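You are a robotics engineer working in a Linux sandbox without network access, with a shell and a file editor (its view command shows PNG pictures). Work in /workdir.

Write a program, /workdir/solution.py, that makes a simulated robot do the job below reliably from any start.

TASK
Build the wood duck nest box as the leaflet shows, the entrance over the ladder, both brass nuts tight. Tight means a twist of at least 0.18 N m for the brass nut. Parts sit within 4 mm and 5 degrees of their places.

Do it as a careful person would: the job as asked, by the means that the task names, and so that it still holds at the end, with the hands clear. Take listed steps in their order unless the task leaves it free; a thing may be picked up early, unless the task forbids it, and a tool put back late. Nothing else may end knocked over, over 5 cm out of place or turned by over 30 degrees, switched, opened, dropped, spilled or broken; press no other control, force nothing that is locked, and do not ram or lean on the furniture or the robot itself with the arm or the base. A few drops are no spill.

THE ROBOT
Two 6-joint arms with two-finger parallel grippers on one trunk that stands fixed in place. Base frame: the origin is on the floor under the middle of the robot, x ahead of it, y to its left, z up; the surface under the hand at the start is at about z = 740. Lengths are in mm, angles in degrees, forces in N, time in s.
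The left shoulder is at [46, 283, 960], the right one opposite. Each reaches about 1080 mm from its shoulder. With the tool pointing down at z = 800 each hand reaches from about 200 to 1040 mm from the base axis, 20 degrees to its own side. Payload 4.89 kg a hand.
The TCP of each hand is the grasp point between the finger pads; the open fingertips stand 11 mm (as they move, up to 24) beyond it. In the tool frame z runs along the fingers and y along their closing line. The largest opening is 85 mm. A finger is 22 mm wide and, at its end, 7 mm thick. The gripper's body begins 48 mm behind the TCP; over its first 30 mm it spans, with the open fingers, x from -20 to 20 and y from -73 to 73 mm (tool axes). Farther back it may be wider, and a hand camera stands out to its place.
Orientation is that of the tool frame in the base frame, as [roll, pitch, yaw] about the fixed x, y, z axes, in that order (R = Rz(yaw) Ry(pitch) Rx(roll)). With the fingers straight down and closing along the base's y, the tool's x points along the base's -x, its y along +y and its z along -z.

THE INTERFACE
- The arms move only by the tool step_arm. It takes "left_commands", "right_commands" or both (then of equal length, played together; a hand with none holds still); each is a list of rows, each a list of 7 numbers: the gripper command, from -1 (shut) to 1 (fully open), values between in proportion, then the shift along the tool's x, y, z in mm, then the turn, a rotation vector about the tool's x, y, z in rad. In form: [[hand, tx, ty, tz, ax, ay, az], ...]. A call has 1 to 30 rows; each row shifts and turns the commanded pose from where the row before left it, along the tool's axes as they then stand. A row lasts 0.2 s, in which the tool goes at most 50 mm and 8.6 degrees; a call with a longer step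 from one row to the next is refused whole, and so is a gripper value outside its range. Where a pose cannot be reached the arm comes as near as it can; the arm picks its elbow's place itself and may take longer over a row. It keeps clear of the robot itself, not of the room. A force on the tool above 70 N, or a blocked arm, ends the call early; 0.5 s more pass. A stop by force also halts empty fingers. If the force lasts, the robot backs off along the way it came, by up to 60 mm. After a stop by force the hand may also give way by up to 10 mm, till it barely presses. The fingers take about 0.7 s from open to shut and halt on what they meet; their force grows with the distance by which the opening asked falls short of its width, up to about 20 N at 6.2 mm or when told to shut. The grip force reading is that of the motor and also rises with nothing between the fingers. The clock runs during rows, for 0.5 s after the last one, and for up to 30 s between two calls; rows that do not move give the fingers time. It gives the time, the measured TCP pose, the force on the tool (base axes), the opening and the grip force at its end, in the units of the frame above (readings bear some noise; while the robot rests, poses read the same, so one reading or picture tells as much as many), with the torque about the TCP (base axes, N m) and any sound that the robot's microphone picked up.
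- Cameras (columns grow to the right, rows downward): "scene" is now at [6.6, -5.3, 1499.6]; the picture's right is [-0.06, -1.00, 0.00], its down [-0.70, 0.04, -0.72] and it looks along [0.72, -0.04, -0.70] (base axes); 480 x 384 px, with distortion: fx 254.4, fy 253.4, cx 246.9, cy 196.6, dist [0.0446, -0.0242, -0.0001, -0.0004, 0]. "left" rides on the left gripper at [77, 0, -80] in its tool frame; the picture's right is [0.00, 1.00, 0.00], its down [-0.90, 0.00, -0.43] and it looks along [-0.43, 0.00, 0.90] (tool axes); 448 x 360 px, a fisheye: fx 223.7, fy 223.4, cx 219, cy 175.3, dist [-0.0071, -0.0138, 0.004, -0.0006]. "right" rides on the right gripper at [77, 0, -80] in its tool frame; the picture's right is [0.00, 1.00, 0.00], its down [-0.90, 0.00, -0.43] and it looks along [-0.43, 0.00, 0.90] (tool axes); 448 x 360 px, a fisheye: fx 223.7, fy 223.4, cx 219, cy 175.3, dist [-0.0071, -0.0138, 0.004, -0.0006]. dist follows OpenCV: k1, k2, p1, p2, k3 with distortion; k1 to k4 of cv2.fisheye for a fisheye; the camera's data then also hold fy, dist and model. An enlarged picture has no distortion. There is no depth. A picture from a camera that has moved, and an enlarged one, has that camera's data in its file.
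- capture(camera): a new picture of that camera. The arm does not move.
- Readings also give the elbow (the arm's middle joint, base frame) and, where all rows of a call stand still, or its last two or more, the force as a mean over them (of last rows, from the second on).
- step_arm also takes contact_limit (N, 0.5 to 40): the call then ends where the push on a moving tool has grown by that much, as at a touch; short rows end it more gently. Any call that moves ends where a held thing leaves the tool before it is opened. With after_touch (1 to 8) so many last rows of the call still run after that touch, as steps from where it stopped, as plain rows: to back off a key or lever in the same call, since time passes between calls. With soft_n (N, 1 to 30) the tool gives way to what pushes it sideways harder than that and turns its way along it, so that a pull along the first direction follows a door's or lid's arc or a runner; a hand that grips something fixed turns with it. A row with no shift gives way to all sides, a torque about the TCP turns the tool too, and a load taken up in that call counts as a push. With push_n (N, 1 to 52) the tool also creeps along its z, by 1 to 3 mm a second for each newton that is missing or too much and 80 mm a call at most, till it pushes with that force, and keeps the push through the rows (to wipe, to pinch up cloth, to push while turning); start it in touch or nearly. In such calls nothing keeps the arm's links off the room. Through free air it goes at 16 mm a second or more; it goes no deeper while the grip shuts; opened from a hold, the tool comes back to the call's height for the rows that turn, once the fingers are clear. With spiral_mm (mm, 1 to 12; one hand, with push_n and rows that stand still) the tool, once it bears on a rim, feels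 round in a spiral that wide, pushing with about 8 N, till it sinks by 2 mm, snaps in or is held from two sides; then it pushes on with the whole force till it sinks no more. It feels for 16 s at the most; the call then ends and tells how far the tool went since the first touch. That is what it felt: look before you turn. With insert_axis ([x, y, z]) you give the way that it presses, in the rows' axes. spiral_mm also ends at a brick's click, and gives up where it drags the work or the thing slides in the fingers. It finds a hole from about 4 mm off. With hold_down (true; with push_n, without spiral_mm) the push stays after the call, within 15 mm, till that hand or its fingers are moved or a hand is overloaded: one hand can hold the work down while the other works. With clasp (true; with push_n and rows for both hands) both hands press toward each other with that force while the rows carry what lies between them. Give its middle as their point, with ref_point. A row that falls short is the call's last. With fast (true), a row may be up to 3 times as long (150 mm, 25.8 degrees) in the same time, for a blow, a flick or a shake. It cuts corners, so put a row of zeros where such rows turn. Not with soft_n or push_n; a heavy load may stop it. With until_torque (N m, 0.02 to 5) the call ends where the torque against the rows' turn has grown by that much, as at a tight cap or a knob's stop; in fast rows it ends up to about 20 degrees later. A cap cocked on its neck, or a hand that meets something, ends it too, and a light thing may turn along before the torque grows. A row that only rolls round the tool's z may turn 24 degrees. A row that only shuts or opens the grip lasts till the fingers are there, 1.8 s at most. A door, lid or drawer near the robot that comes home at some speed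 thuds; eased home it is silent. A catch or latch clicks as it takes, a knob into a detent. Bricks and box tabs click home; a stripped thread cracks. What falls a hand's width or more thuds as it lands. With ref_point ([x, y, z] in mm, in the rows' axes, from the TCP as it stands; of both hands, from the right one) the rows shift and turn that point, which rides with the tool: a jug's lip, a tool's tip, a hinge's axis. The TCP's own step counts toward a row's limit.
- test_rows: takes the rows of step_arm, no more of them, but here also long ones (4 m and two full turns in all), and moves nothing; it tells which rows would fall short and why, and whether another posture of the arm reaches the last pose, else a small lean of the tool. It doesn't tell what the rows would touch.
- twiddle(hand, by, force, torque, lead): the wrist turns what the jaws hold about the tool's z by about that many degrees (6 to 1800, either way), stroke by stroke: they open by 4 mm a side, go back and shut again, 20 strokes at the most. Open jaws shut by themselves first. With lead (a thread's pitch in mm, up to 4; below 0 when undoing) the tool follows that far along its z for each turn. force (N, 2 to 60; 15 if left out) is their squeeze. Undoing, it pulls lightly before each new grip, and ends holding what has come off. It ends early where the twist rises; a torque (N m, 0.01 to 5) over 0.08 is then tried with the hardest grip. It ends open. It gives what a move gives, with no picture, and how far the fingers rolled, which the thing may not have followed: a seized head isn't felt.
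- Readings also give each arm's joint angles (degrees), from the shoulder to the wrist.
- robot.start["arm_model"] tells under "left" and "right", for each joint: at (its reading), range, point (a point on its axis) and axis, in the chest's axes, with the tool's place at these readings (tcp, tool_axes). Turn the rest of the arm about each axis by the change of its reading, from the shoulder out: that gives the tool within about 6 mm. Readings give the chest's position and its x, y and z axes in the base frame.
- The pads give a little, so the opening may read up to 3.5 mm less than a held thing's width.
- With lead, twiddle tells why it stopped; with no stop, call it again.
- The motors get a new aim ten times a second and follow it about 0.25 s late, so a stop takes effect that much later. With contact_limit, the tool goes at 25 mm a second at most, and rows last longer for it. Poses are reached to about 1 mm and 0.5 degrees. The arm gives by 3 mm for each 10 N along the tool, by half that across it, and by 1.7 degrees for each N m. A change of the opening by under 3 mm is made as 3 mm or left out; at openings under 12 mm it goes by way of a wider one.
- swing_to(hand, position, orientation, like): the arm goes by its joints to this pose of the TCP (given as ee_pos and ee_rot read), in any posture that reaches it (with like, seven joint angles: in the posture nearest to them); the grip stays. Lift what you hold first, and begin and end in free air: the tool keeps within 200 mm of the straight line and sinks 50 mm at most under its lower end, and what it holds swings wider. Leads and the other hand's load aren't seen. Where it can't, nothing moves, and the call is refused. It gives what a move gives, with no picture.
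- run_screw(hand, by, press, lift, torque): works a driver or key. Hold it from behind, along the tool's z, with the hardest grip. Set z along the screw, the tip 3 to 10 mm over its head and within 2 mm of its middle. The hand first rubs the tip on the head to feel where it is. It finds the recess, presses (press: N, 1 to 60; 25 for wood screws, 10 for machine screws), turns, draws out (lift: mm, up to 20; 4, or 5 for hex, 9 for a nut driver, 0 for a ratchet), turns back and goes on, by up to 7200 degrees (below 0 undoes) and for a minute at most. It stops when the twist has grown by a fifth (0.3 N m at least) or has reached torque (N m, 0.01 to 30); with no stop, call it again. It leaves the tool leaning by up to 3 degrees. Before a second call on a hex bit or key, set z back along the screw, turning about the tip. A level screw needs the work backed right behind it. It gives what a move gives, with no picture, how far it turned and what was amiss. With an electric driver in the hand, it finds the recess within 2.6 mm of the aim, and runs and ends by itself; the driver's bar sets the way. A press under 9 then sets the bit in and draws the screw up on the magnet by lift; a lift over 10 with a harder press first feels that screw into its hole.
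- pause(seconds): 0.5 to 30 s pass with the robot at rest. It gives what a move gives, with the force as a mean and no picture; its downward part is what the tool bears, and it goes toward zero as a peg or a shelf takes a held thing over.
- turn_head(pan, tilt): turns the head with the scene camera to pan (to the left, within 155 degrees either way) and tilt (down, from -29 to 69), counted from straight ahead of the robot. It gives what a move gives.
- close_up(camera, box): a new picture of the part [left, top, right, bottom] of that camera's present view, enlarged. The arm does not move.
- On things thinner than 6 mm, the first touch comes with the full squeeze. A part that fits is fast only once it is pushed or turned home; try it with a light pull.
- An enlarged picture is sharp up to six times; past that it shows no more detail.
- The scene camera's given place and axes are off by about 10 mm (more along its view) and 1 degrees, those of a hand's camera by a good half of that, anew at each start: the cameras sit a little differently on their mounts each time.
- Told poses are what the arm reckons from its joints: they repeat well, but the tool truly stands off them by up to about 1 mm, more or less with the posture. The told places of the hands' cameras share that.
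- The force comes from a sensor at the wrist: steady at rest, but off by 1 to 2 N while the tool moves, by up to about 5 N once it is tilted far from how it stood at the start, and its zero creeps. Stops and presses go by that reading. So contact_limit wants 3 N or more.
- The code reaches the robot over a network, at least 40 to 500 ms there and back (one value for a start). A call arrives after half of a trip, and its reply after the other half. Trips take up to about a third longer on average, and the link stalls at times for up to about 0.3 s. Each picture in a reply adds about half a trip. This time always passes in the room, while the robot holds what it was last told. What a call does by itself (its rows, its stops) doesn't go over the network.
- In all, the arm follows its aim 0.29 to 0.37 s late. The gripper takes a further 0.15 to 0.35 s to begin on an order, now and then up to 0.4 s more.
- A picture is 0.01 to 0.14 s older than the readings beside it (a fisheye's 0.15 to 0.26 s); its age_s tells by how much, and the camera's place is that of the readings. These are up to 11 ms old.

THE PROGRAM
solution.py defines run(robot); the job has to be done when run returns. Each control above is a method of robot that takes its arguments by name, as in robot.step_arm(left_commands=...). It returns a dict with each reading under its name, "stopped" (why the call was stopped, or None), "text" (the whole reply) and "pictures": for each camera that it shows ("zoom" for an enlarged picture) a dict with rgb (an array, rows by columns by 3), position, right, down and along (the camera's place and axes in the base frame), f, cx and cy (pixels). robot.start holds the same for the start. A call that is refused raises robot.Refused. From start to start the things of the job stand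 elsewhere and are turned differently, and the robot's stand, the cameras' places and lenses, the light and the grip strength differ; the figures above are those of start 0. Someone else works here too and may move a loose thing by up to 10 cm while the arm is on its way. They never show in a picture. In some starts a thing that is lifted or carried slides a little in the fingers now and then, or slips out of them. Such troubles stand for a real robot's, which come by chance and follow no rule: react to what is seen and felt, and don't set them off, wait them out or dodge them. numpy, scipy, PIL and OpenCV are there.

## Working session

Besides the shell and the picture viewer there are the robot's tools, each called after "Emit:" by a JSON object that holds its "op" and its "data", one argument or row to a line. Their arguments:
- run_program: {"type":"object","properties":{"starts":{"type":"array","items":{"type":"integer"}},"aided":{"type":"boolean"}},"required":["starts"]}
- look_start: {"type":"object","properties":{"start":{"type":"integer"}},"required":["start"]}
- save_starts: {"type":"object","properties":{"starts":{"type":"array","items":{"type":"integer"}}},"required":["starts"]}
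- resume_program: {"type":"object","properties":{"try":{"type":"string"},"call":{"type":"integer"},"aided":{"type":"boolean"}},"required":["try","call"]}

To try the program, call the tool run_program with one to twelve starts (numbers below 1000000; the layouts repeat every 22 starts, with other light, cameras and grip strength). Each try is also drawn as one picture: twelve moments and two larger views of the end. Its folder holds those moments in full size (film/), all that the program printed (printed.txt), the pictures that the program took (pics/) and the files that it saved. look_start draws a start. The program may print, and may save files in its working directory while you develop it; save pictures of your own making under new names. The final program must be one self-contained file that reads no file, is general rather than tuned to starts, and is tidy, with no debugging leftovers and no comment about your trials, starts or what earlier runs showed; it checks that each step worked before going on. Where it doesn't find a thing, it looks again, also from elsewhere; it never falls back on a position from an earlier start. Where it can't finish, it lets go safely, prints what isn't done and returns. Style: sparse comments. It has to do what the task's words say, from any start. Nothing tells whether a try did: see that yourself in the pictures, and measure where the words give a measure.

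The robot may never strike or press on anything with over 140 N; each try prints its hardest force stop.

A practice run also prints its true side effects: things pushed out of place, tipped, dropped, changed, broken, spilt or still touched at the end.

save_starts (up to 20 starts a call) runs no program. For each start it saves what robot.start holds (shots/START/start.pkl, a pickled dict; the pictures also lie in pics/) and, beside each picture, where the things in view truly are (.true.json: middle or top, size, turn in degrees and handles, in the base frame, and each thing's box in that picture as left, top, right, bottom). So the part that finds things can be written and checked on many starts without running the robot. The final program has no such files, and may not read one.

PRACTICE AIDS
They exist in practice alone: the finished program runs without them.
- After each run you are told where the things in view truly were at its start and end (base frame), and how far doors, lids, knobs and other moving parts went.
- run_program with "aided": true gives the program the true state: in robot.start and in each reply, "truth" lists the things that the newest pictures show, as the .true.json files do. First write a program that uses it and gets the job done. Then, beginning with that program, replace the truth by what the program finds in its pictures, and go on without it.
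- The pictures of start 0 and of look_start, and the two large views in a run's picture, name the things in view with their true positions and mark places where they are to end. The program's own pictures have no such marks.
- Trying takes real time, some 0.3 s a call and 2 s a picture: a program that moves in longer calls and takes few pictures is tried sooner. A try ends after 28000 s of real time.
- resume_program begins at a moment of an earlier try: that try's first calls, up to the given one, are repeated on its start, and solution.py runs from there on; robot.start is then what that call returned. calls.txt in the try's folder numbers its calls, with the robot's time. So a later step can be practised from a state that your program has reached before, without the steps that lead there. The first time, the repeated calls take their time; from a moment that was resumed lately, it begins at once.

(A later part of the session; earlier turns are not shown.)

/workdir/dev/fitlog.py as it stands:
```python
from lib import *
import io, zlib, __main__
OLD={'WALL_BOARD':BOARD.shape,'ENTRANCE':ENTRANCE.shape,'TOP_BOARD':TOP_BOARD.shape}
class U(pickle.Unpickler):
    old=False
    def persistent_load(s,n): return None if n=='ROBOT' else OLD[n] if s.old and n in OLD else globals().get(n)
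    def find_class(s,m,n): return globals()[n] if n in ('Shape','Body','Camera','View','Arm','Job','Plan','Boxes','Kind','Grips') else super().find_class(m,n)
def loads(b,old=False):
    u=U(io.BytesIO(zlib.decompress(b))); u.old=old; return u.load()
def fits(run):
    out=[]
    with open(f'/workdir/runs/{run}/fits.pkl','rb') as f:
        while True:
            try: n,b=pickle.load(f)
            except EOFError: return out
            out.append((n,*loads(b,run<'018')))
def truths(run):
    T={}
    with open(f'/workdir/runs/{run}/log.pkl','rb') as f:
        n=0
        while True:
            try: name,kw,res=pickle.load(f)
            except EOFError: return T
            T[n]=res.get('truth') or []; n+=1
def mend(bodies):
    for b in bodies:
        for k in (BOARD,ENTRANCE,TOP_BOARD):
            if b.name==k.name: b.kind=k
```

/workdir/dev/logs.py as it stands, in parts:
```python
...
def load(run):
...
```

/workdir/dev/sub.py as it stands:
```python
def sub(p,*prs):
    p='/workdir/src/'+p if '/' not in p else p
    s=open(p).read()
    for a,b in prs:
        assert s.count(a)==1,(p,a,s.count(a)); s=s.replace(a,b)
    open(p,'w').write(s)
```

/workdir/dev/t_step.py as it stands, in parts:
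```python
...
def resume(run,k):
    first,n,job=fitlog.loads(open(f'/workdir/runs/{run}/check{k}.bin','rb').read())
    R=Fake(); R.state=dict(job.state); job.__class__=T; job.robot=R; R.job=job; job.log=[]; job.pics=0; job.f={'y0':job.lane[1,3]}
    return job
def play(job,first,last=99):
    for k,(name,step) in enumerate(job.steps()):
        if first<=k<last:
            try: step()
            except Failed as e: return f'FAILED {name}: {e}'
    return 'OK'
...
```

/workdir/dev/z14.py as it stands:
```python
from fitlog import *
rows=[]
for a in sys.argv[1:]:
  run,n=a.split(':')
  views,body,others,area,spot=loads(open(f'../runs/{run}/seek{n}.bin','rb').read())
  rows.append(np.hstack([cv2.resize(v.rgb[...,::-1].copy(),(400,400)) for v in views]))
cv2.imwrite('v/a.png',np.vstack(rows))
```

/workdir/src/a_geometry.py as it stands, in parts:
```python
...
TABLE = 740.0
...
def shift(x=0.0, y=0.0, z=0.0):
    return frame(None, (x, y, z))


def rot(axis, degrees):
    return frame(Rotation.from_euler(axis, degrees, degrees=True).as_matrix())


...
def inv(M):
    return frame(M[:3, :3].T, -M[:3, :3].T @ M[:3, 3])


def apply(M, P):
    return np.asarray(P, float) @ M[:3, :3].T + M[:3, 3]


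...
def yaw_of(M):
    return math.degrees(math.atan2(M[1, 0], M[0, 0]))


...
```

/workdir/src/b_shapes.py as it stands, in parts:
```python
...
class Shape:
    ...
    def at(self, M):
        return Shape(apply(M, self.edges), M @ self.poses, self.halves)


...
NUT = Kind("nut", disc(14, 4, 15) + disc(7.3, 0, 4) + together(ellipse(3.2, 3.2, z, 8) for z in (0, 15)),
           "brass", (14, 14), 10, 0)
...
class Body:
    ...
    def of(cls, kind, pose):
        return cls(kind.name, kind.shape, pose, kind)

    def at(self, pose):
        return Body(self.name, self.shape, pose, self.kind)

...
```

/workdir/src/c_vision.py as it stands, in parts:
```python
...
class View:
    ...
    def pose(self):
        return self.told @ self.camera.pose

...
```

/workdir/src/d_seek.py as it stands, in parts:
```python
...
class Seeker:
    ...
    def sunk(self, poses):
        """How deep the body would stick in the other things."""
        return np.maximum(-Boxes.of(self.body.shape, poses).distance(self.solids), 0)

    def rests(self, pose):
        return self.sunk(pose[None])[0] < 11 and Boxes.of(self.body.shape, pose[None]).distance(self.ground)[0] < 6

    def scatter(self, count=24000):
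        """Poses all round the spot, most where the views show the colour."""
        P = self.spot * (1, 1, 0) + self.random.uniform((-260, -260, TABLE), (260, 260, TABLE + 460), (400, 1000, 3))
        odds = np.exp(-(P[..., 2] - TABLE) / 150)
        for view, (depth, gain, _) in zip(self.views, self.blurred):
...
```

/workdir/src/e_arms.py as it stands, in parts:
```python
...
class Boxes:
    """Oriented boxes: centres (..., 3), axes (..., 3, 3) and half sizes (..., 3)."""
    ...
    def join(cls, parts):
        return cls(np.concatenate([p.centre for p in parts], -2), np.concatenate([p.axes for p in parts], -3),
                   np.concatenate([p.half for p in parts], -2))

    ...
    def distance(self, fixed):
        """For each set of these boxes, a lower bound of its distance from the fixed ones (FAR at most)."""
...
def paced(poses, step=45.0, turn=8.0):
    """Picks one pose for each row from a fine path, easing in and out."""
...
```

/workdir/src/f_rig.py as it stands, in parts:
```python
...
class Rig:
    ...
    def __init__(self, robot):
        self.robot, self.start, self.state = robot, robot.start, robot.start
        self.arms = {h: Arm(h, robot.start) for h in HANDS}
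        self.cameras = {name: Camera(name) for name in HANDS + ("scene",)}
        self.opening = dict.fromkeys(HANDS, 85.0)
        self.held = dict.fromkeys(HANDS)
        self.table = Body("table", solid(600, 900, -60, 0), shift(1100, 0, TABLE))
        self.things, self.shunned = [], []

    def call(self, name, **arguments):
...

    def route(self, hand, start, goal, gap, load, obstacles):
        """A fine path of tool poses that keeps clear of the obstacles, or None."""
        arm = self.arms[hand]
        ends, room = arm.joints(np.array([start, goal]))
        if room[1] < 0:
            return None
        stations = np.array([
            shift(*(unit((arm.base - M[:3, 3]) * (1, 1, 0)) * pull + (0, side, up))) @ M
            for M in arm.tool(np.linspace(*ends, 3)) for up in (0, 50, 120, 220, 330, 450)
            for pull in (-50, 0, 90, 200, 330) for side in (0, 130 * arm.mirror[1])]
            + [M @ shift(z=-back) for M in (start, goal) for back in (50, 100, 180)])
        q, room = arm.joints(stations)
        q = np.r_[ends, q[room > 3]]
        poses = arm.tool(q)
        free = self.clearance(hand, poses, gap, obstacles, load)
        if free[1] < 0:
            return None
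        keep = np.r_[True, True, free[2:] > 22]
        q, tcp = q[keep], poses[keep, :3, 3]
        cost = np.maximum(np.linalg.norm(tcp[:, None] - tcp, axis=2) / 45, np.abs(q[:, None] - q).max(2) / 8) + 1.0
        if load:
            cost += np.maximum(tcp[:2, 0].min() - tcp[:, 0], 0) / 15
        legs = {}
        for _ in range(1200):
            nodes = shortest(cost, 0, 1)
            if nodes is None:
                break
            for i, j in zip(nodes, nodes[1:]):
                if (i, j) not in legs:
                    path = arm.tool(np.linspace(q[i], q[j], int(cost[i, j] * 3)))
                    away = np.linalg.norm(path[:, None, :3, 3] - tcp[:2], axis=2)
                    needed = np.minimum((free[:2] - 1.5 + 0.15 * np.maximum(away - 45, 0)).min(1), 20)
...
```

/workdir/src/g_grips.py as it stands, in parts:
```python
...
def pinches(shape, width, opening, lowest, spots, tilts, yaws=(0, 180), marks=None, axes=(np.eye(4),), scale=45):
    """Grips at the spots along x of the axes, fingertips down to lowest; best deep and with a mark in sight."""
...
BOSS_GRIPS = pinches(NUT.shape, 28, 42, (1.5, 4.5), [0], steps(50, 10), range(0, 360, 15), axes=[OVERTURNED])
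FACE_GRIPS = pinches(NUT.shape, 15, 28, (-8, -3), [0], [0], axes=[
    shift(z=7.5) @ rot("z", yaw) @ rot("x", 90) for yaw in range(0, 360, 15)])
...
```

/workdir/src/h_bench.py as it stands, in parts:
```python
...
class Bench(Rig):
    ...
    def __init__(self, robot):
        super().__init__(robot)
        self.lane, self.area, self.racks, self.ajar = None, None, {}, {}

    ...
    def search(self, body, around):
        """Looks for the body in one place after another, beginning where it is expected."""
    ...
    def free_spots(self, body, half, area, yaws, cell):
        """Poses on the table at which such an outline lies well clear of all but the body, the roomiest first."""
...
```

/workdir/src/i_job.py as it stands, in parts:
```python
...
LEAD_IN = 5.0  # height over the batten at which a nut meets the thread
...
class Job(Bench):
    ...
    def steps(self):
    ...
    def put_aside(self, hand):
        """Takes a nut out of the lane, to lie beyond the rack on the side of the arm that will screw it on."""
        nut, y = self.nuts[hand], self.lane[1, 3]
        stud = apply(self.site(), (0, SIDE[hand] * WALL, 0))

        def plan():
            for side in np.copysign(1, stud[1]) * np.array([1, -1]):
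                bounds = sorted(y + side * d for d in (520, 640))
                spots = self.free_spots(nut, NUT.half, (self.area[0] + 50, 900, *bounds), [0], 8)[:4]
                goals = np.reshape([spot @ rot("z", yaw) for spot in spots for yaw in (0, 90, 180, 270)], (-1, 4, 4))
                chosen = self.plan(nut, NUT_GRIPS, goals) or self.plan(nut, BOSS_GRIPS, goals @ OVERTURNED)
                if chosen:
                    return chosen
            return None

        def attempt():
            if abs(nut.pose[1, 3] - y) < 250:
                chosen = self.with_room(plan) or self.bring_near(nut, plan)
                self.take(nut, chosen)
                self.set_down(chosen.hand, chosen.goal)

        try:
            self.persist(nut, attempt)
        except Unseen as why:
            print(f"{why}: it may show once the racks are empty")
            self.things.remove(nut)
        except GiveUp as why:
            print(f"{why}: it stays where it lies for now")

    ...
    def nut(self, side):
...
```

```bash
cd /workdir; awk '/== 22 /{f=1} f' runs/030_start155/printed.txt | grep -v "SEEK nut False" | cut -c1-230 | head -70
```

```text
 355 == 22 the right nut  t=793 real=84896
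 357    fit nut [-0.6 -0.1 0.0 -0.0 -0.0 0.0] 0.99/140
 360   took nut UPRIGHT_GRIPS right at [615.1 -609.6 740.0] 0 [-0.00 0.00 1.00] grip [0.0 0.0 25.9] [0.00 0.00 -1.00] off [0.2 0.0 0.3 -0.1 -0.1 0.2] gap 26.8
 361   LETTING GO (test) of nut row 11 of 23 [733.0 -432.8 981.4] 60
 362    SOUND ['heard: thud']
test drop: trying again
 370    fit floor [-2.0 0.6 -0.0 0.0 0.0 0.0] 0.84/146
 370   SEEK nut True spot [733 -433 768] middle [751.4 -436.4 756.8] -71 x [0.32 -0.95 -0.00] z [-0.50 -0.17 0.85]
 376   SEEK nut True spot [751 -437 758] middle [746.8 -437.7 762.8] 98 x [-0.14 0.99 0.00] z [0.99 0.14 -0.05]
 378    fit nut [-0.3 -0.1 0.7 -1.7 1.0 -0.0] 0.65/141
 378    fit nut [0.1 -0.0 0.7 -1.7 0.8 -0.0] 0.73/157
 378    fit nut [0.0 0.0 0.6 -1.7 0.8 0.0] 0.78/158
 378    fit nut [-0.1 0.0 0.6 -1.6 0.8 0.0] 0.85/158
 378    fit nut [-0.2 -0.2 0.6 -1.6 0.7 -0.0] 0.92/159
 378    fit nut [-0.6 0.0 0.5 -1.5 0.2 0.0] 0.85/157
 378    fit nut [-0.3 0.1 0.5 -1.6 0.4 0.0] 0.73/158
 378    fit nut [-0.2 0.1 0.4 -1.6 0.5 -0.0] 0.63/154
 378    fit nut [-0.1 0.1 0.5 -1.4 0.1 -0.0] 0.60/139
 381   took nut FACE_GRIPS right at [741.3 -438.7 762.9] 99 [0.99 0.16 -0.02] grip [0.0 16.5 7.5] [-0.00 -1.00 -0.00] off [0.1 0.0 -0.5 0.1 0.0 0.1] gap 15.2
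 384    step_arm right {'contact_limit': 4} [884.8 -172.9 770.7] F [1.1 0.1 0.0] gap 15.2 -> CONTACT | 
 387    fit nut [-0.1 0.0 1.9 0.8 -3.4 -0.0] 0.69/134
 387    fit nut [0.1 0.0 2.1 -0.5 -3.2 0.0] 0.73/148
 387    fit nut [0.1 0.1 2.5 -0.9 -1.5 -0.0] 0.83/156
 387    fit nut [0.2 0.2 2.2 0.8 -0.4 0.0] 0.85/176
 387    fit nut [-0.1 0.1 2.6 -1.1 -0.5 -0.0] 0.86/168
 387    fit nut [-0.6 0.1 2.5 -0.8 -0.6 -0.0] 0.85/168
 387    fit nut [-0.2 0.2 2.2 0.6 -0.2 -0.0] 0.69/178
 387    fit nut [-0.2 0.1 2.1 0.9 -0.4 -0.0] 0.60/173
 387    fit nut [-0.2 0.1 2.2 0.6 -1.0 -0.0] 0.48/161
 387   set down at [885.2 -164.8 754.0] 0 [0.00 -1.00 0.00]
 389    fit nut [0.1 -0.0 0.2 2.7 4.7 0.0] 0.39/131
 389    fit nut [0.2 -0.1 0.1 2.6 4.7 -0.0] 0.43/135
 389    fit nut [0.0 -0.0 -0.1 2.9 3.8 -0.0] 0.57/136
 389    fit nut [0.3 0.1 -0.3 3.3 2.6 0.0] 0.67/135
 389    fit nut [0.7 -0.2 0.1 1.1 0.4 0.0] 0.94/139
 389    fit nut [-1.8 -0.2 0.1 1.1 0.2 0.0] 0.91/138
 389    fit nut [-0.2 0.0 -0.3 3.4 -2.5 0.0] 0.59/135
 389    fit nut [-0.4 0.0 -0.2 3.1 -3.5 0.0] 0.46/136
 389    fit nut [-0.5 -0.0 0.3 2.1 -5.3 -0.0] 0.46/132
 392   took nut NUT_GRIPS right at [885.8 -167.5 753.9] -0 [-0.00 -1.00 0.00] grip [0.0 11.5 27.4] [-0.00 -0.64 -0.77] off [-0.5 0.0 0.3 0.0 0.5 -0.0] gap 28.0
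 395    step_arm right {'contact_limit': 4} [884.9 -183.3 768.5] F [2.1 -0.5 -1.4] gap 28.0 -> CONTACT | 
 398    fit nut [-0.3 0.5 -0.0 0.0 -0.0 -0.0] 0.98/144
 398   set down at [885.2 -172.3 740.0] 180 [0.00 0.00 1.00]
 400    fit nut [0.0 -1.0 0.0 0.0 -0.0 -0.0] 0.98/140
 403   took nut UPRIGHT_GRIPS right at [885.4 -171.8 740.0] 180 [0.00 0.00 1.00] grip [0.0 0.0 25.9] [0.00 0.00 -1.00] off [-0.2 0.0 0.5 -0.2 -0.5 -0.4] gap 26.8
 406    fit nut [-2.0 -0.6 0.4 0.1 0.2 0.0] 0.88/50
 406    fit floor [-1.2 -0.6 0.0 -0.0 -0.0 0.0] 0.91/431
 408    step_arm right {'contact_limit': 6} [680.5 -97.4 1199.6] F [1.6 -0.1 0.8] gap 26.5 -> CONTACT | 
 408   seat True [0.3 -0.2 -0.0 -0.1 -0.1 -0.2] box [681.7 -0.6 740.0] 0.0
 411    twiddle right {'by': 1800, 'lead': 1, 'torque': 0.3} [680.7 -98.7 1197.6] F [1.2 0.0 -0.3] gap 40.0 -> None | 960.0
 412    twiddle right {'by': 1800, 'lead': 1, 'torque': 0.3} [681.6 -98.6 1195.4] F [-0.3 -0.2 -0.1] gap 40.8 -> None | 900.0
 413    twiddle right {'by': 1800, 'lead': 1, 'torque': 0.3} [681.5 -98.3 1194.9] F [0.7 -0.6 0.4] gap 40.8 -> the twist at the wrist rose to the torque asked for | 306.0
 415 == 23 the left nut  t=1088 real=85584
 423    fit floor [-1.4 -1.9 -0.0 0.0 0.0 0.4] 0.85/1409
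 423   SEEK nut True spot [743 -128 1175] middle [680.5 -100.3 1170.4] 37 x [0.80 0.60 -0.00] z [0.06 -0.08 1.00]
 430   SEEK nut True spot [681 -100 1172] middle [681.4 -100.0 1173.5] 75 x [0.26 0.97 -0.01] z [-0.03 0.02 1.00]
 433    fit nut [1.1 -0.3 0.9 1.5 0.4 0.0] 1.00/140
 436   took nut NUT_GRIPS left at [682.1 -99.1 1168.2] 75 [-0.01 0.02 1.00] grip [3.1 5.3 31.2] [-0.17 -0.30 -0.94] off [0.6 -0.0 -0.3 -0.1 0.1 -0.4] gap 27.5
 438    step_arm left {} [754.5 -14.2 1258.5] F [-3.1 -1.5 -0.6] gap 0.0 -> stopped in row 4 (left hand): the held thing left the tool; the commanded pose is now the measured one | 
the nut slipped out of the left hand: trying again
 447    fit floor [0.0 -3.4 -0.0 0.0 0.0 -0.5] 0.42/1378
 447    fit floor [1.3 0.5 -0.0 0.0 -0.0 -0.6] 0.83/1355
 447   SEEK nut True spot [700 -82 1187] middle [675.4 -101.5 1172.7] 59 x [0.51 0.86 -0.00] z [0.07 -0.04 1.00]
 454   SEEK nut True spot [676 -102 1174] middle [675.6 -102.1 1173.3] 0 x [1.00 0.00 0.03] z [-0.03 0.02 1.00]
 457    fit nut [0.6 0.4 0.8 0.3 1.6 0.0] 0.99/135
 460   took nut NUT_GRIPS left at [676.4 -101.8 1168.0] -0 [0.00 0.01 1.00] grip [-3.1 5.3 31.2] [0.17 -0.30 -0.94] off [-0.0 -0.0 -0.0 -0.2 -0.1 0.1] gap 27.5
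 462    step_arm left {} [767.3 198.2 1271.9] F [-8.2 0.6 3.0] gap 0.0 -> stopped in row 11 (left hand): the force on the tool passed its limit at 94 N (the readings are from after the stop); the commanded pose is now the measured
the nut slipped out of the left hand: trying again
 471    fit floor [0.8 0.6 -0.0 0.0 0.0 0.6] 0.13/1325
 471    fit floor [0.1 -0.9 0.0 -0.0 0.0 -2.0] 0.31/1249
```

```bash
cd /workdir; python - <<'EOF'
import glob,re
n=0;runs=0;slipruns=0
for f in sorted(glob.glob('runs/0[23]*/printed.txt')):
    L=open(f).read().split('\n'); runs+=1; step=None; out=[]
    slipruns+=any('slipped' in l for l in L)
    for i,l in enumerate(L):
        m=re.search(r'== (\d+) ',l)
        if m: step=int(m.group(1))
        if 'the nut slipped' in l:
            prev=L[i-1]; pos=re.search(r'\[([-\d. ]+)\]',prev); row=re.search(r'row (\d+)',prev)
            nxt=next((x for x in L[i+1:] if 'SEEK nut' in x),'')
            mid=re.search(r'(True|False) spot \[([-\d ]+)\] middle \[([-\d. ]+)\]',nxt)
            if pos and mid:
                p=[float(v) for v in pos.group(1).split()]; s=[float(v) for v in mid.group(2).split()]; q=[float(v) for v in mid.group(3).split()]
                out.append(f"s{step} r{row and row.group(1)} z{p[2]:.0f} d{((s[0]-q[0])**2+(s[1]-q[1])**2)**.5:.0f}{'' if mid.group(1)=='True' else ' NOTFOUND'}")
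            else: out.append('?')
    if out: n+=len(out); print(f[5:-12],out)
print(n,runs,slipruns)
EOF
awk '/== 22 /{f=1} f' runs/030_start153/printed.txt | grep -v "fit " | cut -c1-200 | head -40
```

```text
020_start72 ['s1 r5 z822 d4']
020_start73 ['s23 r9 z938 d55']
023_start73 ['s23 r10 z956 d118']
025_start102 ['s1 r7 z938 d1 NOTFOUND']
025_start107 ['s23 r5 z850 d39', 's23 r4 z838 d1']
025_start98 ['s1 r6 z822 d7']
025_start99 ['s22 r11 z1037 d124']
027_start128 ['s1 r4 z781 d0']
028_start132 ['?']
028_start134 ['?']
028_start20 ['?']
029_start132 ['s1 r14 z1007 d37']
029_start143 ['s1 r5 z918 d22', 's1 r28 z848 d123']
029_start145 ['s22 r14 z1112 d65', 's23 r19 z1214 d108']
029_start147 ['s1 r30 z802 d66']
029_start152 ['s1 r18 z807 d44', 's1 r22 z886 d58']
030_start153 ['s1 r3 z788 d3']
030_start155 ['s23 r4 z1258 d31', 's23 r11 z1272 d148', 's23 r4 z1314 d1 NOTFOUND']
030_start156 ['s22 r8 z984 d56', 's23 r15 z1215 d162', 's23 r4 z1235 d3']
030_start157 ['s22 r16 z944 d76', 's23 r6 z933 d126']
030_start159 ['s22 r7 z896 d12']
30 95 37
 366 == 22 the right nut  t=858 real=85065
 371   took nut FACE_GRIPS right at [708.3 -364.9 774.0] -173 [-0.12 0.99 0.00] grip [-11.6 11.6 7.5] [0.71 -0.71 -0.00] off [0.4 0.0 0.1 -0.2 -0.2 0.1] gap 14.7
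 373   LETTING GO (test) of nut row 5 of 15 [781.2 -307.9 878.3] -154
test drop: trying again
 382   SEEK nut True spot [781 -308 768] middle [702.8 -287.6 766.0] -31 x [0.86 -0.51 0.00] z [-0.10 -0.17 -0.98]
 389   SEEK nut True spot [703 -288 765] middle [703.1 -289.8 764.0] -172 x [-0.99 -0.14 -0.00] z [-0.14 0.99 -0.02]
the nut is out of reach: trying again
 396   SEEK nut True spot [704 -296 768] middle [703.0 -289.7 763.0] -171 x [-0.99 -0.16 0.00] z [-0.16 0.99 -0.00]
 403   SEEK nut True spot [703 -288 763] middle [703.4 -289.7 764.4] -171 x [-0.99 -0.15 -0.00] z [-0.15 0.99 0.00]
the nut is out of reach: trying again
 410   SEEK nut True spot [704 -296 768] middle [703.1 -289.7 762.7] -171 x [-0.99 -0.16 0.00] z [-0.16 0.99 0.02]
 417   SEEK nut True spot [703 -288 763] middle [703.4 -289.6 763.8] -172 x [-0.99 -0.14 -0.00] z [-0.14 0.99 -0.02]
the nut is out of reach: trying again
 424   SEEK nut True spot [704 -296 768] middle [703.0 -289.6 763.1] -170 x [-0.98 -0.18 0.00] z [-0.18 0.98 0.00]
 431   SEEK nut True spot [703 -288 763] middle [703.4 -289.5 764.2] -172 x [-0.99 -0.14 -0.00] z [-0.14 0.99 -0.01]
the nut is out of reach: trying again
 438   SEEK nut True spot [704 -296 768] middle [703.2 -289.6 763.1] -171 x [-0.99 -0.16 -0.00] z [-0.16 0.99 0.01]
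 445   SEEK nut True spot [703 -288 763] middle [703.3 -289.7 763.7] -172 x [-0.99 -0.14 0.00] z [-0.14 0.99 -0.01]
PADDING-------------------------------------------------------------------------------------------------------------------------------------------------------------------------------------------------
 446 FAILED the nut could not be handled
```

```bash
cd /workdir/dev; python z14.py 030_start153:445 030_start156:$(grep -h "SEEK nut" ../runs/030_start156/printed.txt | tail -1 | awk '{print $1}'); awk '/== 22 /{f=1} f' ../runs/030_start164/printed.txt | grep -v "fit " | cut -c1-200 | head -20; grep -v "fit " ../runs/030_start164/printed.txt | awk '$1>=250 && $1<=345 || /trying/' | cut -c1-210; cat t_plan.py t_step.py
```

```text
 459 == 22 the right nut  t=1112 real=85251
 464   took nut UPRIGHT_GRIPS right at [641.2 -582.3 740.0] -90 [-0.00 -0.00 1.00] grip [0.0 0.0 25.9] [0.00 0.00 -1.00] off [0.3 -0.0 0.2 0.4 -0.1 0.0] gap 26.8
 465   LETTING GO (test) of nut row 7 of 23 [686.2 -560.7 928.0] -111
 466    SOUND ['heard: thud, thud']
 467    SOUND ['heard: thud, thud, thud, thud']
test drop: trying again
 474   SEEK nut False spot [686 -561 760] middle [641.2 -582.8 746.1] -90 x [0.00 -1.00 0.00] z [-0.00 0.00 1.00]
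 481   SEEK nut False spot [686 -561 760] middle [641.2 -582.8 746.1] -90 x [0.00 -1.00 0.00] z [-0.00 0.00 1.00]
 488   SEEK nut False spot [718 -501 760] middle [641.2 -582.8 746.1] -90 x [0.00 -1.00 0.00] z [-0.00 0.00 1.00]
 494   SEEK nut False spot [998 -501 760] middle [641.2 -582.8 746.1] -90 x [0.00 -1.00 0.00] z [-0.00 0.00 1.00]
 500   SEEK nut False spot [718 -165 760] middle [641.2 -582.8 746.1] -90 x [0.00 -1.00 0.00] z [-0.00 0.00 1.00]
 506   SEEK nut False spot [998 -165 760] middle [641.2 -582.8 746.1] -90 x [0.00 -1.00 0.00] z [-0.00 0.00 1.00]
 514   SEEK nut False spot [718 171 760] middle [641.2 -582.8 746.1] -90 x [0.00 -1.00 0.00] z [-0.00 0.00 1.00]
 520   SEEK nut False spot [998 171 760] middle [641.2 -582.8 746.1] -90 x [0.00 -1.00 0.00] z [-0.00 0.00 1.00]
 526   SEEK nut False spot [718 507 760] middle [641.2 -582.8 746.1] -90 x [0.00 -1.00 0.00] z [-0.00 0.00 1.00]
 533   SEEK nut False spot [998 507 760] middle [641.2 -582.8 746.1] -90 x [0.00 -1.00 0.00] z [-0.00 0.00 1.00]
PADDING-------------------------------------------------------------------------------------------------------------------------------------------------------------------------------------------------
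 534 FAILED the nut was not found
test drop: trying again
the right hand missed the nut: trying again
the wall board slipped out of the right hand: trying again
 251   took wall board WALL_GRIPS right at [740.1 -378.5 749.0] -0 [-0.00 -0.00 1.00] grip [-11.0 0.0 105.5] [0.00 0.00 -1.00] off [0.6 0.0 -0.0 -0.3 -0.4 0.0] gap 14.8
 252    SOUND ['heard: thud']
 252    step_arm right {} [737.2 -286.5 1083.6] F [0.2 -0.3 0.0] gap 0.0 -> stopped in row 11 (right hand): the held thing left the tool; the commanded pose is now the measured one | 
the wall board slipped out of the right hand: trying again
 259   SEEK wall board True spot [740 -380 768] middle [752.7 -283.5 777.0] -178 x [-1.00 -0.04 0.01] z [0.04 -1.00 0.01]
 264   took wall board TAB_GRIPS right at [750.3 -229.2 777.0] -178 [0.04 -1.00 -0.00] grip [115.8 -18.4 98.0] [0.00 1.00 -0.00] off [-0.0 0.0 0.1 -0.4 0.5 -0.1] gap 19.2
 270    step_arm right {'contact_limit': 4} [930.1 -208.5 770.9] F [0.7 0.1 -1.5] gap 19.2 -> CONTACT | 
 273   set down at [833.0 -91.4 747.5] -90 [1.00 -0.00 0.00]
 278   took wall board TAB_GRIPS right at [832.8 -90.9 748.5] -90 [1.00 0.01 -0.00] grip [115.8 -22.1 -0.0] [-0.00 0.82 0.57] off [0.1 0.0 0.1 -0.0 0.1 -0.0] gap 19.2
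 281    step_arm right {} [857.0 -289.9 961.1] F [3.3 0.6 -0.4] gap 0.0 -> stopped in row 7 (right hand): the held thing left the tool; the commanded pose is now the measured one | 
the wall board slipped out of the right hand: trying again
 289   SEEK wall board True spot [874 -125 760] middle [896.9 -159.1 763.6] -119 x [-0.48 -0.88 0.07] z [-0.87 0.48 0.13]
 294   took wall board TAB_GRIPS right at [944.3 -186.1 756.6] -119 [-0.87 0.48 0.14] grip [115.8 18.4 12.0] [0.00 -1.00 0.00] off [0.8 -0.0 -0.3 -0.3 0.2 -0.0] gap 19.2
 300    step_arm right {'contact_limit': 4} [930.9 -207.6 767.1] F [0.6 -0.3 0.1] gap 19.2 -> CONTACT | 
 303   set down at [943.0 -91.4 747.5] -90 [-1.00 0.00 0.00]
 308   took wall board TAB_GRIPS right at [944.3 -91.2 748.2] -90 [-1.00 0.01 0.00] grip [115.8 22.1 110.0] [-0.00 -0.82 -0.57] off [-0.0 -0.0 -0.2 -0.1 0.1 0.5] gap 19.2
 309    step_arm right {} [833.6 -206.5 825.3] F [2.5 0.4 -1.6] gap 0.0 -> stopped in row 6 (right hand): the held thing left the tool; the commanded pose is now the measured one | 
the wall board slipped out of the right hand: trying again
 316   SEEK wall board True spot [944 -91 760] middle [887.5 -92.7 747.9] -92 x [-0.04 -1.00 -0.00] z [-1.00 0.04 0.01]
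 321   took wall board TAB_GRIPS right at [943.1 -95.1 748.2] -92 [-1.00 0.04 0.01] grip [115.8 22.1 110.0] [-0.00 -0.82 -0.57] off [0.3 -0.0 -0.6 -0.2 -0.2 -0.2] gap 19.2
 330   set down at [928.0 -331.4 740.0] 120 [0.00 0.00 1.00]
 335   took wall board WALL_GRIPS right at [928.1 -332.2 740.0] 120 [-0.00 -0.00 1.00] grip [13.3 -0.0 106.6] [-0.12 0.00 -0.99] off [-0.3 -0.0 -0.1 0.0 -0.1 0.0] gap 14.8
 339    step_arm right {'contact_limit': 6} [672.3 -98.1 1085.3] F [1.2 0.1 0.0] gap 14.8 -> CONTACT | 
 339   seat True [-1.0 -0.8 -0.0 -0.3 0.4 0.0] box [684.1 -0.1 740.0] 0.5
 342   installed wall board [0.5 1.1 0.0 0.0 0.0 0.0]
 342 == 15 a side wall 3  t=836 real=84846
the roof half slipped out of the right hand: trying again
test drop: trying again
from lib import *
import traceback
st=pickle.load(open('../shots/0/start.pkl','rb'))
F=pickle.load(open('found.pkl','rb'))
K={k.name:k for k in (FLOOR,ROOF,BATTEN,LADDER,NUT)}
V='-v' in sys.argv
def fit(views,loose,*a,**k): return {b:(1,500) for b in loose}
import lib; lib.fit=fit
class Fake:
    Refused=RuntimeError
    def __init__(s):
        s.start=st; s.state={k:v for k,v in st.items() if k not in('pictures','arm_model')}; s.state['stopped']=None; s.t=0; s.n=0; s.width=0; s.low=99
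    def step_arm(s,**kw):
        for h in HANDS:
            rows=kw.get(h+'_commands')
            if rows is None: continue
            assert 1<=len(rows)<=30
            M=frame(Rotation.from_euler('xyz',s.state[h+'_ee_rot'],degrees=True).as_matrix(),s.state[h+'_ee_pos'])
            for r in rows:
                assert np.linalg.norm(r[1:4])<=50 and np.degrees(np.linalg.norm(r[4:]))<=8.6,r
                M=M@frame(Rotation.from_rotvec(r[4:]).as_matrix(),r[1:4])
                s.t+=max(.2,np.linalg.norm(r[1:4])/25*('contact_limit' in kw))
                s.low=min(s.low,s.job.arms[h].joints(M)[1])
            s.state=dict(s.state); s.state[h+'_ee_pos']=list(M[:3,3]); s.state[h+'_ee_rot']=list(Rotation.from_matrix(M[:3,:3]).as_euler('xyz',degrees=True))
            s.state[h+'_finger_gap']=(rows[-1][0]+1)*42.5 or s.width
        s.t+=.9; s.n+=1
        return s.state
class T(Job):
    def survey(s):
        f=s.f; y0=f['y0']; s.lane=shift(740,y0,740); s.area=(567,1345,y0-650,y0+655)
        for h in HANDS:
            r=s.racks[h]=Body('rack',RACK,s.lane@shift(y=SIDE[h]*335))
            r.boards=[Body.of(kd,r.pose@slot(SIDE[h],k)) for k,kd in enumerate([ENTRANCE if h=='left' else BOARD]+[BOARD]*5+[TOP_BOARD])]
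            s.things+=[r]+r.boards
        s.things+=[Body(n,K[n].shape,p.copy(),K[n]) for n,p in f['things']]
        if len(s.parts(NUT))<2: s.things.append(Body('nut',NUT.shape,shift(620,y0-160,740),NUT))
        s.things.append(Body('leaflet',Shape((),*f['leaflet'][1:]),f['leaflet'][0]))
    def confirm(s,h,b): s.robot.t+=.4; s.pics+=1
    def measure(s,h): s.robot.t+=.4; s.pics+=1
    def sight(s,v): return s.box.pose
    def look(s,*a): return None
    def seat(s,h,goal,entry,spiral):
        s.line(h,shift(z=entry+6)@goal@s.held[h][1],10); s.line(h,goal@s.held[h][1],10); return True
    def route(s,hand,start,goal,gap,load,ob):
        r=super().route(hand,start,goal,gap,load,ob)
        if r is None:
            P=np.array([start,goal]); print('  NOROUTE',hand,P[:,:3,3].round(),P[:,:3,2].round(2).tolist(),s.arms[hand].joints(P),s.clearance(hand,P,gap,ob,load),load and load[0].name,
              {b.name:s.clearance(hand,P,gap,Boxes.of(b.shape,b.pose),load).round() for b in s.things if s.clearance(hand,P,gap,Boxes.of(b.shape,b.pose),load).min()<20})
        return r
    def slideway(s,goal):
        p=super().slideway(goal)
        if p is not None: s.log.append('way%d c%.0f'%(len(p),Boxes.of(solid(125,125,0,74),p[2:]).distance(s.obstacles([s.box,s.table])).min()))
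        return p
    def tighten(s,h,place):
        s.release(h,shift(z=22)@s.tool(h))
    def plumb(s):
        grips = PLUMB_GRIPS
        hand, _, grip, _ = s.plan(s.box, grips, [s.box.pose]); s.call_up(hand); s.go(hand, shift(z=HOVER) @ s.box.pose @ grip, grips.opening); s.log.append('plumb %s %s'%(hand,grip[:3,[0,2]].T.round(1).tolist()))
    def draw(s,b,*a):
        super().draw(b,*a); s.log.append('DRAW->%.0f,%.0f'%tuple(b.pose[:2,3]))
    def take(s,b,p):
        g=p.grips
        s.robot.width=g.width
        z=(b.pose@p.grip)[:3,2]; goal=p.goal if p.goal.ndim==2 else p.goal[-1]
        ob=s.obstacles([b,s.table]); Q=goal@p.grip
        tilt=np.degrees(np.arccos(np.clip(-z[2],-1,1)))
        s.log.append('%s:%s x%.0f t%.0f r%.0f/%.0f c%.0f/%.0f%s'%(b.name[:3],p.hand[0],p.grip[0,3],tilt,s.arms[p.hand].joints(b.pose@p.grip)[1],s.arms[p.hand].joints(shift(z=70)@Q)[1],
            *s.clearance(p.hand,np.array([b.pose@p.grip,Q]),g.opening,ob), '' if goal[2,3]>752 and goal[2,2]>-.5 else '->%.0f,%.0f,%.0f'%(goal[0,3],goal[1,3]-s.f['y0'],yaw_of(goal))))
        super().take(b,p)
def sim(run,f):
    R=Fake(); J=T(R); R.job=J; J.f=f; J.log=[]; J.pics=0; t=time.time(); slow=[]
    try:
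        for name,step in J.steps():
            t1=time.time(); step()
            if '-s' in sys.argv and 'within' in name: break
            if time.time()-t1>8: slow.append((name,round(time.time()-t1)))
        res='OK'
    except Failed as e: res=f'FAILED {name}: {e}'
    print(run,'y0',round(f['y0']),res,'sim %.0f s, %d calls, %d pics, cpu %.0f, low %.1f'%(R.t,R.n,J.pics,time.time()-t,R.low),slow)
    print('    '+' | '.join(l for l in J.log if V or not l.startswith(('wal','ent','top'))),flush=True)
if __name__=='__main__':
    sel=[a for a in sys.argv[1:] if a[0]!='-']
    for run,f in F.items():
        if not sel or run.split('start')[1] in sel: sim(run,f)
"""t_step.py RUN STEP [LAST]: plays on from a checkpoint with the fake robot"""
from t_plan import *
import fitlog
def resume(run,k):
    first,n,job=fitlog.loads(open(f'/workdir/runs/{run}/check{k}.bin','rb').read())
    R=Fake(); R.state=dict(job.state); job.__class__=T; job.robot=R; R.job=job; job.log=[]; job.pics=0; job.f={'y0':job.lane[1,3]}
    return job
def play(job,first,last=99):
    for k,(name,step) in enumerate(job.steps()):
        if first<=k<last:
            try: step()
            except Failed as e: return f'FAILED {name}: {e}'
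    return 'OK'
def top(job,path='v/a.png',extra=()):
    im=np.full((700,1000,3),235,np.uint8); f=lambda P:np.round(np.stack([500-(P[...,1]-job.lane[1,3])*.72,(1400-P[...,0])*.72],-1)).astype(np.int32)
    for b in job.things+list(extra):
        for M,h in zip(b.pose@b.shape.poses,b.shape.halves):
            cv2.polylines(im,[cv2.convexHull(f(apply(M,FRAME*h)))],True,(60,60,60),1)
    a=job.area; cv2.rectangle(im,f(np.array([a[0],a[2]])),f(np.array([a[1],a[3]])),(200,0,0))
    return im
def _search(s,b,around): s.log.append("SEARCH"); return b
T.search=_search
if __name__=='__main__':
    job=resume(sys.argv[1],int(sys.argv[2])); t=time.time()
    print(play(job,int(sys.argv[2]),int((sys.argv+[99])[3])),round(time.time()-t),'s',' | '.join(job.log))
    cv2.imwrite('v/a.png',top(job))
```

View /workdir/dev/v/a.png

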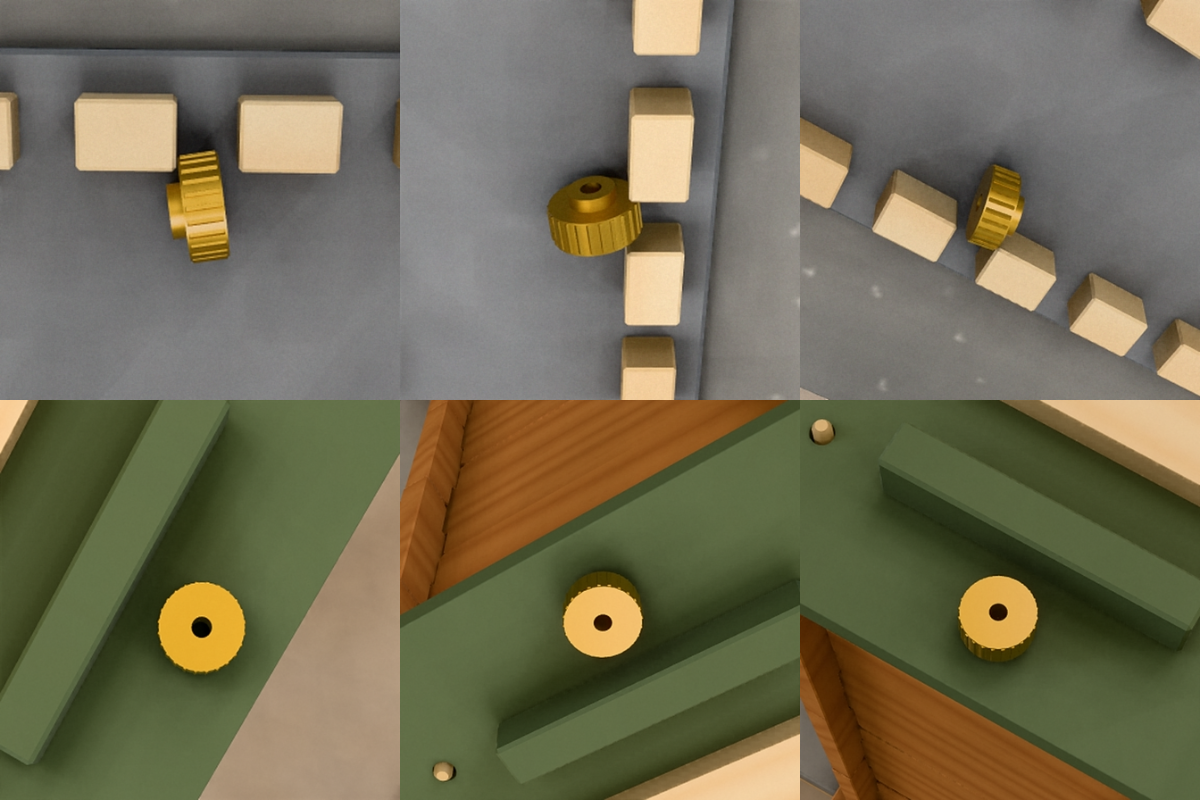

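```bash
cd /workdir; python - <<'EOF'
import glob,re,collections
T=collections.Counter();S=collections.Counter();T2=collections.Counter();S2=collections.Counter()
for f in sorted(glob.glob('runs/0[23]*/printed.txt')):
    L=open(f).read().split('\n'); g=None; slippy=any('slipped' in l for l in L)
    for i,l in enumerate(L):
        m=re.search(r'took .* (\w+_GRIPS) \w+ at .* grip \[([-\d. ]+)\] \[([-\d. ]+)\]',l)
        if m:
            g=m.group(1); last=l
            if g=='TAB_GRIPS':
                z=[float(v) for v in m.group(3).split()]; g+='_flat' if abs(z[1])>.95 else '_askew' if abs(z[1])>.3 else '_top'
            T[g]+=1; T2[g]+=slippy
        if 'slipped' in l or 'slid down' in l:
            S[g]+=1
            if g and g.startswith(('TAB','END','STUD','EDGE','TOP_END','CLEAT')): print(f[5:-12],last[:150],'|',re.sub(r'.*stopped in (row \d+).*',r'\1',L[i-1])[:30])
for g in T: print(g,T[g],'in slippy runs',T2[g],'slips',S[g])
EOF
ls runs/030_start164; tail -3 runs/030_start164/calls.txt | cut -c1-300
```

```text
029_start145   65   took ladder CLEAT_GRIPS left at [670.3 40.6 740.9] -104 [-0.26 0.06 0.96] grip [-17.5 3.1 39.7] [-0.00 -0.17 -0.98] off [-0.1 0.0 -0.2 0.3 0.1  | row 4
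030_start164  278   took wall board TAB_GRIPS right at [832.8 -90.9 748.5] -90 [1.00 0.01 -0.00] grip [115.8 -22.1 -0.0] [-0.00 0.82 0.57] off [0.1 0.0 0.1 -0.0 0. | row 7
030_start164  308   took wall board TAB_GRIPS right at [944.3 -91.2 748.2] -90 [-1.00 0.01 0.00] grip [115.8 22.1 110.0] [-0.00 -0.82 -0.57] off [-0.0 -0.0 -0.2 -0 | row 6
NUT_GRIPS 188 in slippy runs 74 slips 15
LADDER_GRIPS 91 in slippy runs 35 slips 3
FLOOR_GRIPS 91 in slippy runs 35 slips 0
WALL_GRIPS 722 in slippy runs 368 slips 42
TOP_GRIPS 125 in slippy runs 67 slips 12
ROOF_GRIPS 113 in slippy runs 58 slips 8
BATTEN_GRIPS 57 in slippy runs 30 slips 5
UPRIGHT_GRIPS 119 in slippy runs 60 slips 10
TAB_GRIPS_askew 18 in slippy runs 16 slips 2
TAB_GRIPS_flat 4 in slippy runs 4 slips 0
STUD_GRIPS 6 in slippy runs 4 slips 0
BOSS_GRIPS 15 in slippy runs 10 slips 2
EDGE_GRIPS 1 in slippy runs 0 slips 0
RUNG_GRIPS 1 in slippy runs 0 slips 0
CLEAT_GRIPS 1 in slippy runs 1 slips 1
FACE_GRIPS 3 in slippy runs 3 slips 0
TAB_GRIPS_top 1 in slippy runs 1 slips 0
calls.txt
check0.bin
check1.bin
check10.bin
check11.bin
check12.bin
check13.bin
check14.bin
check15.bin
check16.bin
check17.bin
check18.bin
check19.bin
check2.bin
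check20.bin
check21.bin
check22.bin
check3.bin
check4.bin
check5.bin
check6.bin
check7.bin
check8.bin
check9.bin
film
film.png
fits.pkl
log.pkl
pics
printed.txt
seek158.bin
seek259.bin
seek289.bin
seek316.bin
seek38.bin
seek435.bin
seek44.bin
seek474.bin
seek481.bin
seek488.bin
seek494.bin
seek500.bin
seek506.bin
seek514.bin
seek520.bin
seek526.bin
seek533.bin
seek58.bin
seek64.bin
solution.py
532 1350.7 s step_arm
533 1351.0 s close_up
534 1360.2 s step_arm
```

```bash
cd /workdir/dev; cat > z15.py <<'EOF'
import sys; A=sys.argv[1:]; sys.argv=['x']
from t_step import *
import glob,os
R=[]
_route=T.route
def route(s,hand,start,goal,gap,load,ob):
    r=_route(s,hand,start,goal,gap,load,ob)
    if r is not None and load and s.held[hand] and load[0].kind is NUT:
        P=np.concatenate([paced(l) for l in r])@inv(load[1]); p=P[:,:3,3]
        n,_,ri,le=s.area; edge=np.min([p[:,0]-n,p[:,1]-ri,le-p[:,1]],axis=0); h=p[:,2]-TABLE
        risk=np.exp(-edge/(0.4*h+10)).sum()
        s.out.append(f"{len(p)}r h{h.max():.0f} e{edge.min():.0f} k{risk:.1f} ->{p[-1,0]:.0f},{p[-1,1]-s.lane[1,3]:.0f}"); R.append((s.step,len(p),h.max(),risk))
    return r
T.route=route
for d in sorted(glob.glob('../runs/029_*')+glob.glob('../runs/030_*'))[:int(A[0]) if A else 99]:
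    run=os.path.basename(d); job=resume(run,1); job.out=[]; job.step=1
    for b in job.nuts.values(): b.shape=NUT.shape
    r=play(job,1,2 if len(A)<2 else 22)
    if len(A)>1: job.step=22; r+=play(job,22)
    print(run,r,' | '.join(job.out),flush=True)
R=np.array(R)
for k in (1,22):
    if (R[:,0]==k).any(): print(k,R[R[:,0]==k].mean(0))
EOF
time python z15.py 12 all
```

```text
029_start132 OKOK 26r h154 e71 k4.1 ->658,552 | 30r h365 e68 k4.7 ->658,-584 | 18r h454 e79 k5.6 ->698,-114 | 23r h464 e103 k8.8 ->694,83
029_start142 OKOK 30r h484 e35 k9.7 ->634,552 | 22r h242 e59 k4.6 ->658,-584 | 22r h463 e68 k10.7 ->670,-126 | 20r h455 e78 k5.9 ->701,94
029_start143 OKOK 30r h153 e109 k1.0 ->880,544 | 30r h153 e52 k0.9 ->880,-600 | 20r h453 e68 k5.0 ->681,-76 | 18r h453 e125 k4.0 ->696,88
029_start144 OKOK 30r h492 e64 k10.1 ->658,-584 | 30r h489 e79 k9.0 ->658,552 | 26r h465 e65 k10.8 ->670,-113 | 26r h465 e100 k10.6 ->683,39
029_start145 OKOK 30r h488 e90 k8.2 ->658,552 | 29r h369 e52 k5.4 ->650,-600 | 20r h455 e62 k7.4 ->654,-109 | 20r h454 e101 k5.7 ->701,74
029_start146 OKOK 20r h264 e112 k1.1 ->879,544 | 31r h485 e30 k11.4 ->615,-608 | 18r h454 e54 k6.0 ->695,-114 | 24r h453 e101 k5.5 ->666,76
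029_start147 OKOK 30r h494 e66 k7.6 ->634,552 | 29r h365 e44 k4.7 ->810,-608 | 20r h454 e59 k6.9 ->654,-88 | 26r h463 e77 k10.9 ->683,76
029_start148 OKOK 23r h175 e66 k4.3 ->630,552 | 21r h268 e109 k1.4 ->878,544 | 23r h484 e102 k6.0 ->666,-104 | 17r h453 e79 k6.5 ->665,89
029_start149 OKOK 21r h262 e33 k4.8 ->877,544 | 23r h265 e50 k4.4 ->621,-600 | 18r h455 e61 k5.8 ->704,-128 | 18r h453 e101 k4.7 ->672,106
029_start150 OKOK 29r h369 e41 k6.0 ->643,-608 | 22r h341 e66 k5.0 ->635,552 | 32r h464 e44 k12.2 ->670,-76 | 22r h462 e77 k10.1 ->670,127
029_start151 OKOK 31r h479 e59 k10.5 ->634,552 | 32r h175 e64 k3.3 ->658,-584 | 20r h455 e74 k5.8 ->701,-94 | 17r h454 e79 k6.4 ->669,126
029_start152 OKOK 18r h164 e112 k0.2 ->878,544 | 30r h175 e44 k2.7 ->814,-608 | 32r h474 e52 k13.0 ->647,-131 | 18r h453 e114 k4.6 ->679,90
1 [  1.    26.96 319.67   5.21]
22 [ 22.    21.58 458.73   7.46]
real	1m53.511s
user	1m51.978s
sys	0m0.505s
```

```bash
cd /workdir/dev; cat > /tmp/p5.py <<'EOF'
from sub import sub
sub('f_rig.py',
('''        self.things, self.shunned = [], []
''','''        self.area, self.things, self.shunned = None, [], []
'''),
('''    def route(self, hand''','''    def exposure(self, P):
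        """How readily a round part that fell from these points would run off the table."""
        near, _, right, left = self.area
        margin = np.min([P[..., 0] - near, P[..., 1] - right, left - P[..., 1]], axis=0)
        return np.exp(-np.maximum(margin, -50) / (0.4 * (P[..., 2] - TABLE) + 10))

    def route(self, hand'''),
('for pull in (-50, 0, 90, 200, 330)','for pull in (-130, -50, 0, 90, 200, 330)'),
('''        legs = {}
''','''        if load and load[0].kind is NUT:
            cost *= 1 + sum(2 * self.exposure(tcp + k * (tcp[:, None] - tcp)) for k in (0.15, 0.5, 0.85))
        legs = {}
'''))
sub('h_bench.py',
('self.lane, self.area, self.racks, self.ajar = None, None, {}, {}','self.lane, self.racks, self.ajar = None, {}, {}'))
sub('i_job.py',
('''                spots = self.free_spots(nut, NUT.half, (self.area[0] + 50, 900, *bounds), [0], 8)[:4]
                goals = np.reshape([spot @ rot("z", yaw) for spot in spots for yaw in (0, 90, 180, 270)], (-1, 4, 4))
''','''                spots = self.free_spots(nut, NUT.half, (self.area[0] + 50, 900, *bounds), [yaw_of(nut.pose)], 8)[:4]
                goals = np.reshape([spot @ rot("z", turn) for spot in spots for turn in (0, 60, -60)], (-1, 4, 4))
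'''),
('''        self.things.remove(nut)
        self.box.shape += nut.shape.at(shift(z=-LEAD_IN) @ thread)
''','''        nut.pose = self.box.pose @ shift(z=-LEAD_IN) @ thread
'''))
sub('d_seek.py',
('''    def rests(self, pose):
        return self.sunk(pose[None])[0] < 11 and Boxes.of(self.body.shape, pose[None]).distance(self.ground)[0] < 6
''','''    def rests(self, pose):
        """Whether the body would lie on something there, and not just be another one of its kind."""
        twin = any(b.kind is self.body.kind and np.linalg.norm(apply(b.pose - pose, self.centre)) < 14
                   for b in self.others)
        gap = Boxes.of(self.body.shape, pose[None]).distance(self.ground)[0]
        return not twin and gap < 6 and self.sunk(pose[None])[0] < 11
'''))
sub('g_grips.py',
('''FACE_GRIPS = pinches(NUT.shape, 15, 28, (-8, -3), [0], [0], axes=[''','''FACE_GRIPS = pinches(NUT.shape, 15, 28, (-8, -3, 1), steps(6, 6), [0], scale=4, axes=['''))
EOF
PYTHONPATH=. python /tmp/p5.py; time python z15.py 12 all
```

```text
029_start132 OKOK 29r h169 e70 k2.7 ->642,552 | 22r h250 e68 k1.6 ->642,-584 | 20r h453 e77 k4.5 ->698,-114 | 20r h453 e94 k4.2 ->698,88
029_start142 OKOK 22r h175 e45 k3.3 ->634,552 | 20r h175 e59 k2.6 ->658,-584 | 36r h453 e71 k7.3 ->670,-76 | 22r h453 e87 k4.8 ->670,126
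029_start143 OKOK 18r h175 e117 k0.6 ->896,536 | 21r h175 e52 k0.4 ->880,-600 | 21r h453 e69 k4.1 ->681,-126 | 18r h453 e132 k3.9 ->699,94
029_start144 OKOK 23r h175 e65 k1.6 ->634,-584 | 24r h175 e74 k1.9 ->642,552 | 20r h453 e74 k5.2 ->670,-163 | 31r h460 e89 k5.5 ->669,90
029_start145 OKOK 24r h175 e66 k1.2 ->634,552 | 22r h250 e52 k2.1 ->642,-600 | 20r h453 e60 k4.7 ->702,-128 | 23r h453 e87 k4.3 ->701,74
029_start146 OKOK 19r h175 e113 k0.4 ->879,536 | 20r h175 e44 k2.2 ->631,-608 | 30r h453 e48 k7.1 ->666,-76 | 30r h453 e101 k5.8 ->666,76
029_start147 OKOK 19r h167 e109 k0.9 ->890,544 | 20r h175 e44 k1.5 ->810,-608 | 20r h453 e60 k4.7 ->683,-126 | 18r h453 e101 k4.7 ->670,126
029_start148 OKOK 23r h175 e66 k1.1 ->630,552 | 21r h268 e109 k0.7 ->878,544 | 23r h484 e102 k6.0 ->666,-104 | 23r h459 e86 k4.5 ->665,89
029_start149 OKOK 21r h175 e52 k1.8 ->877,544 | 23r h167 e44 k1.7 ->621,-608 | 23r h453 e50 k5.5 ->704,-128 | 20r h453 e122 k3.8 ->704,88
029_start150 OKOK 22r h175 e49 k2.0 ->619,-600 | 21r h175 e66 k1.1 ->635,552 | 22r h453 e57 k5.2 ->701,-107 | 23r h453 e88 k4.8 ->683,127
029_start151 OKOK 20r h175 e65 k1.3 ->898,544 | 21r h231 e65 k1.2 ->658,-584 | 36r h453 e68 k7.4 ->669,-76 | 36r h453 e101 k6.6 ->669,76
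029_start152 OKOK 17r h165 e112 k0.2 ->878,544 | 19r h165 e44 k1.3 ->790,-608 | 19r h453 e61 k4.5 ->698,-144 | 18r h453 e114 k3.7 ->679,90
1 [  1.    21.29 185.7    1.47]
22 [ 22.    23.83 454.84   5.11]
real	2m4.453s
user	2m2.613s
sys	0m0.563s
```

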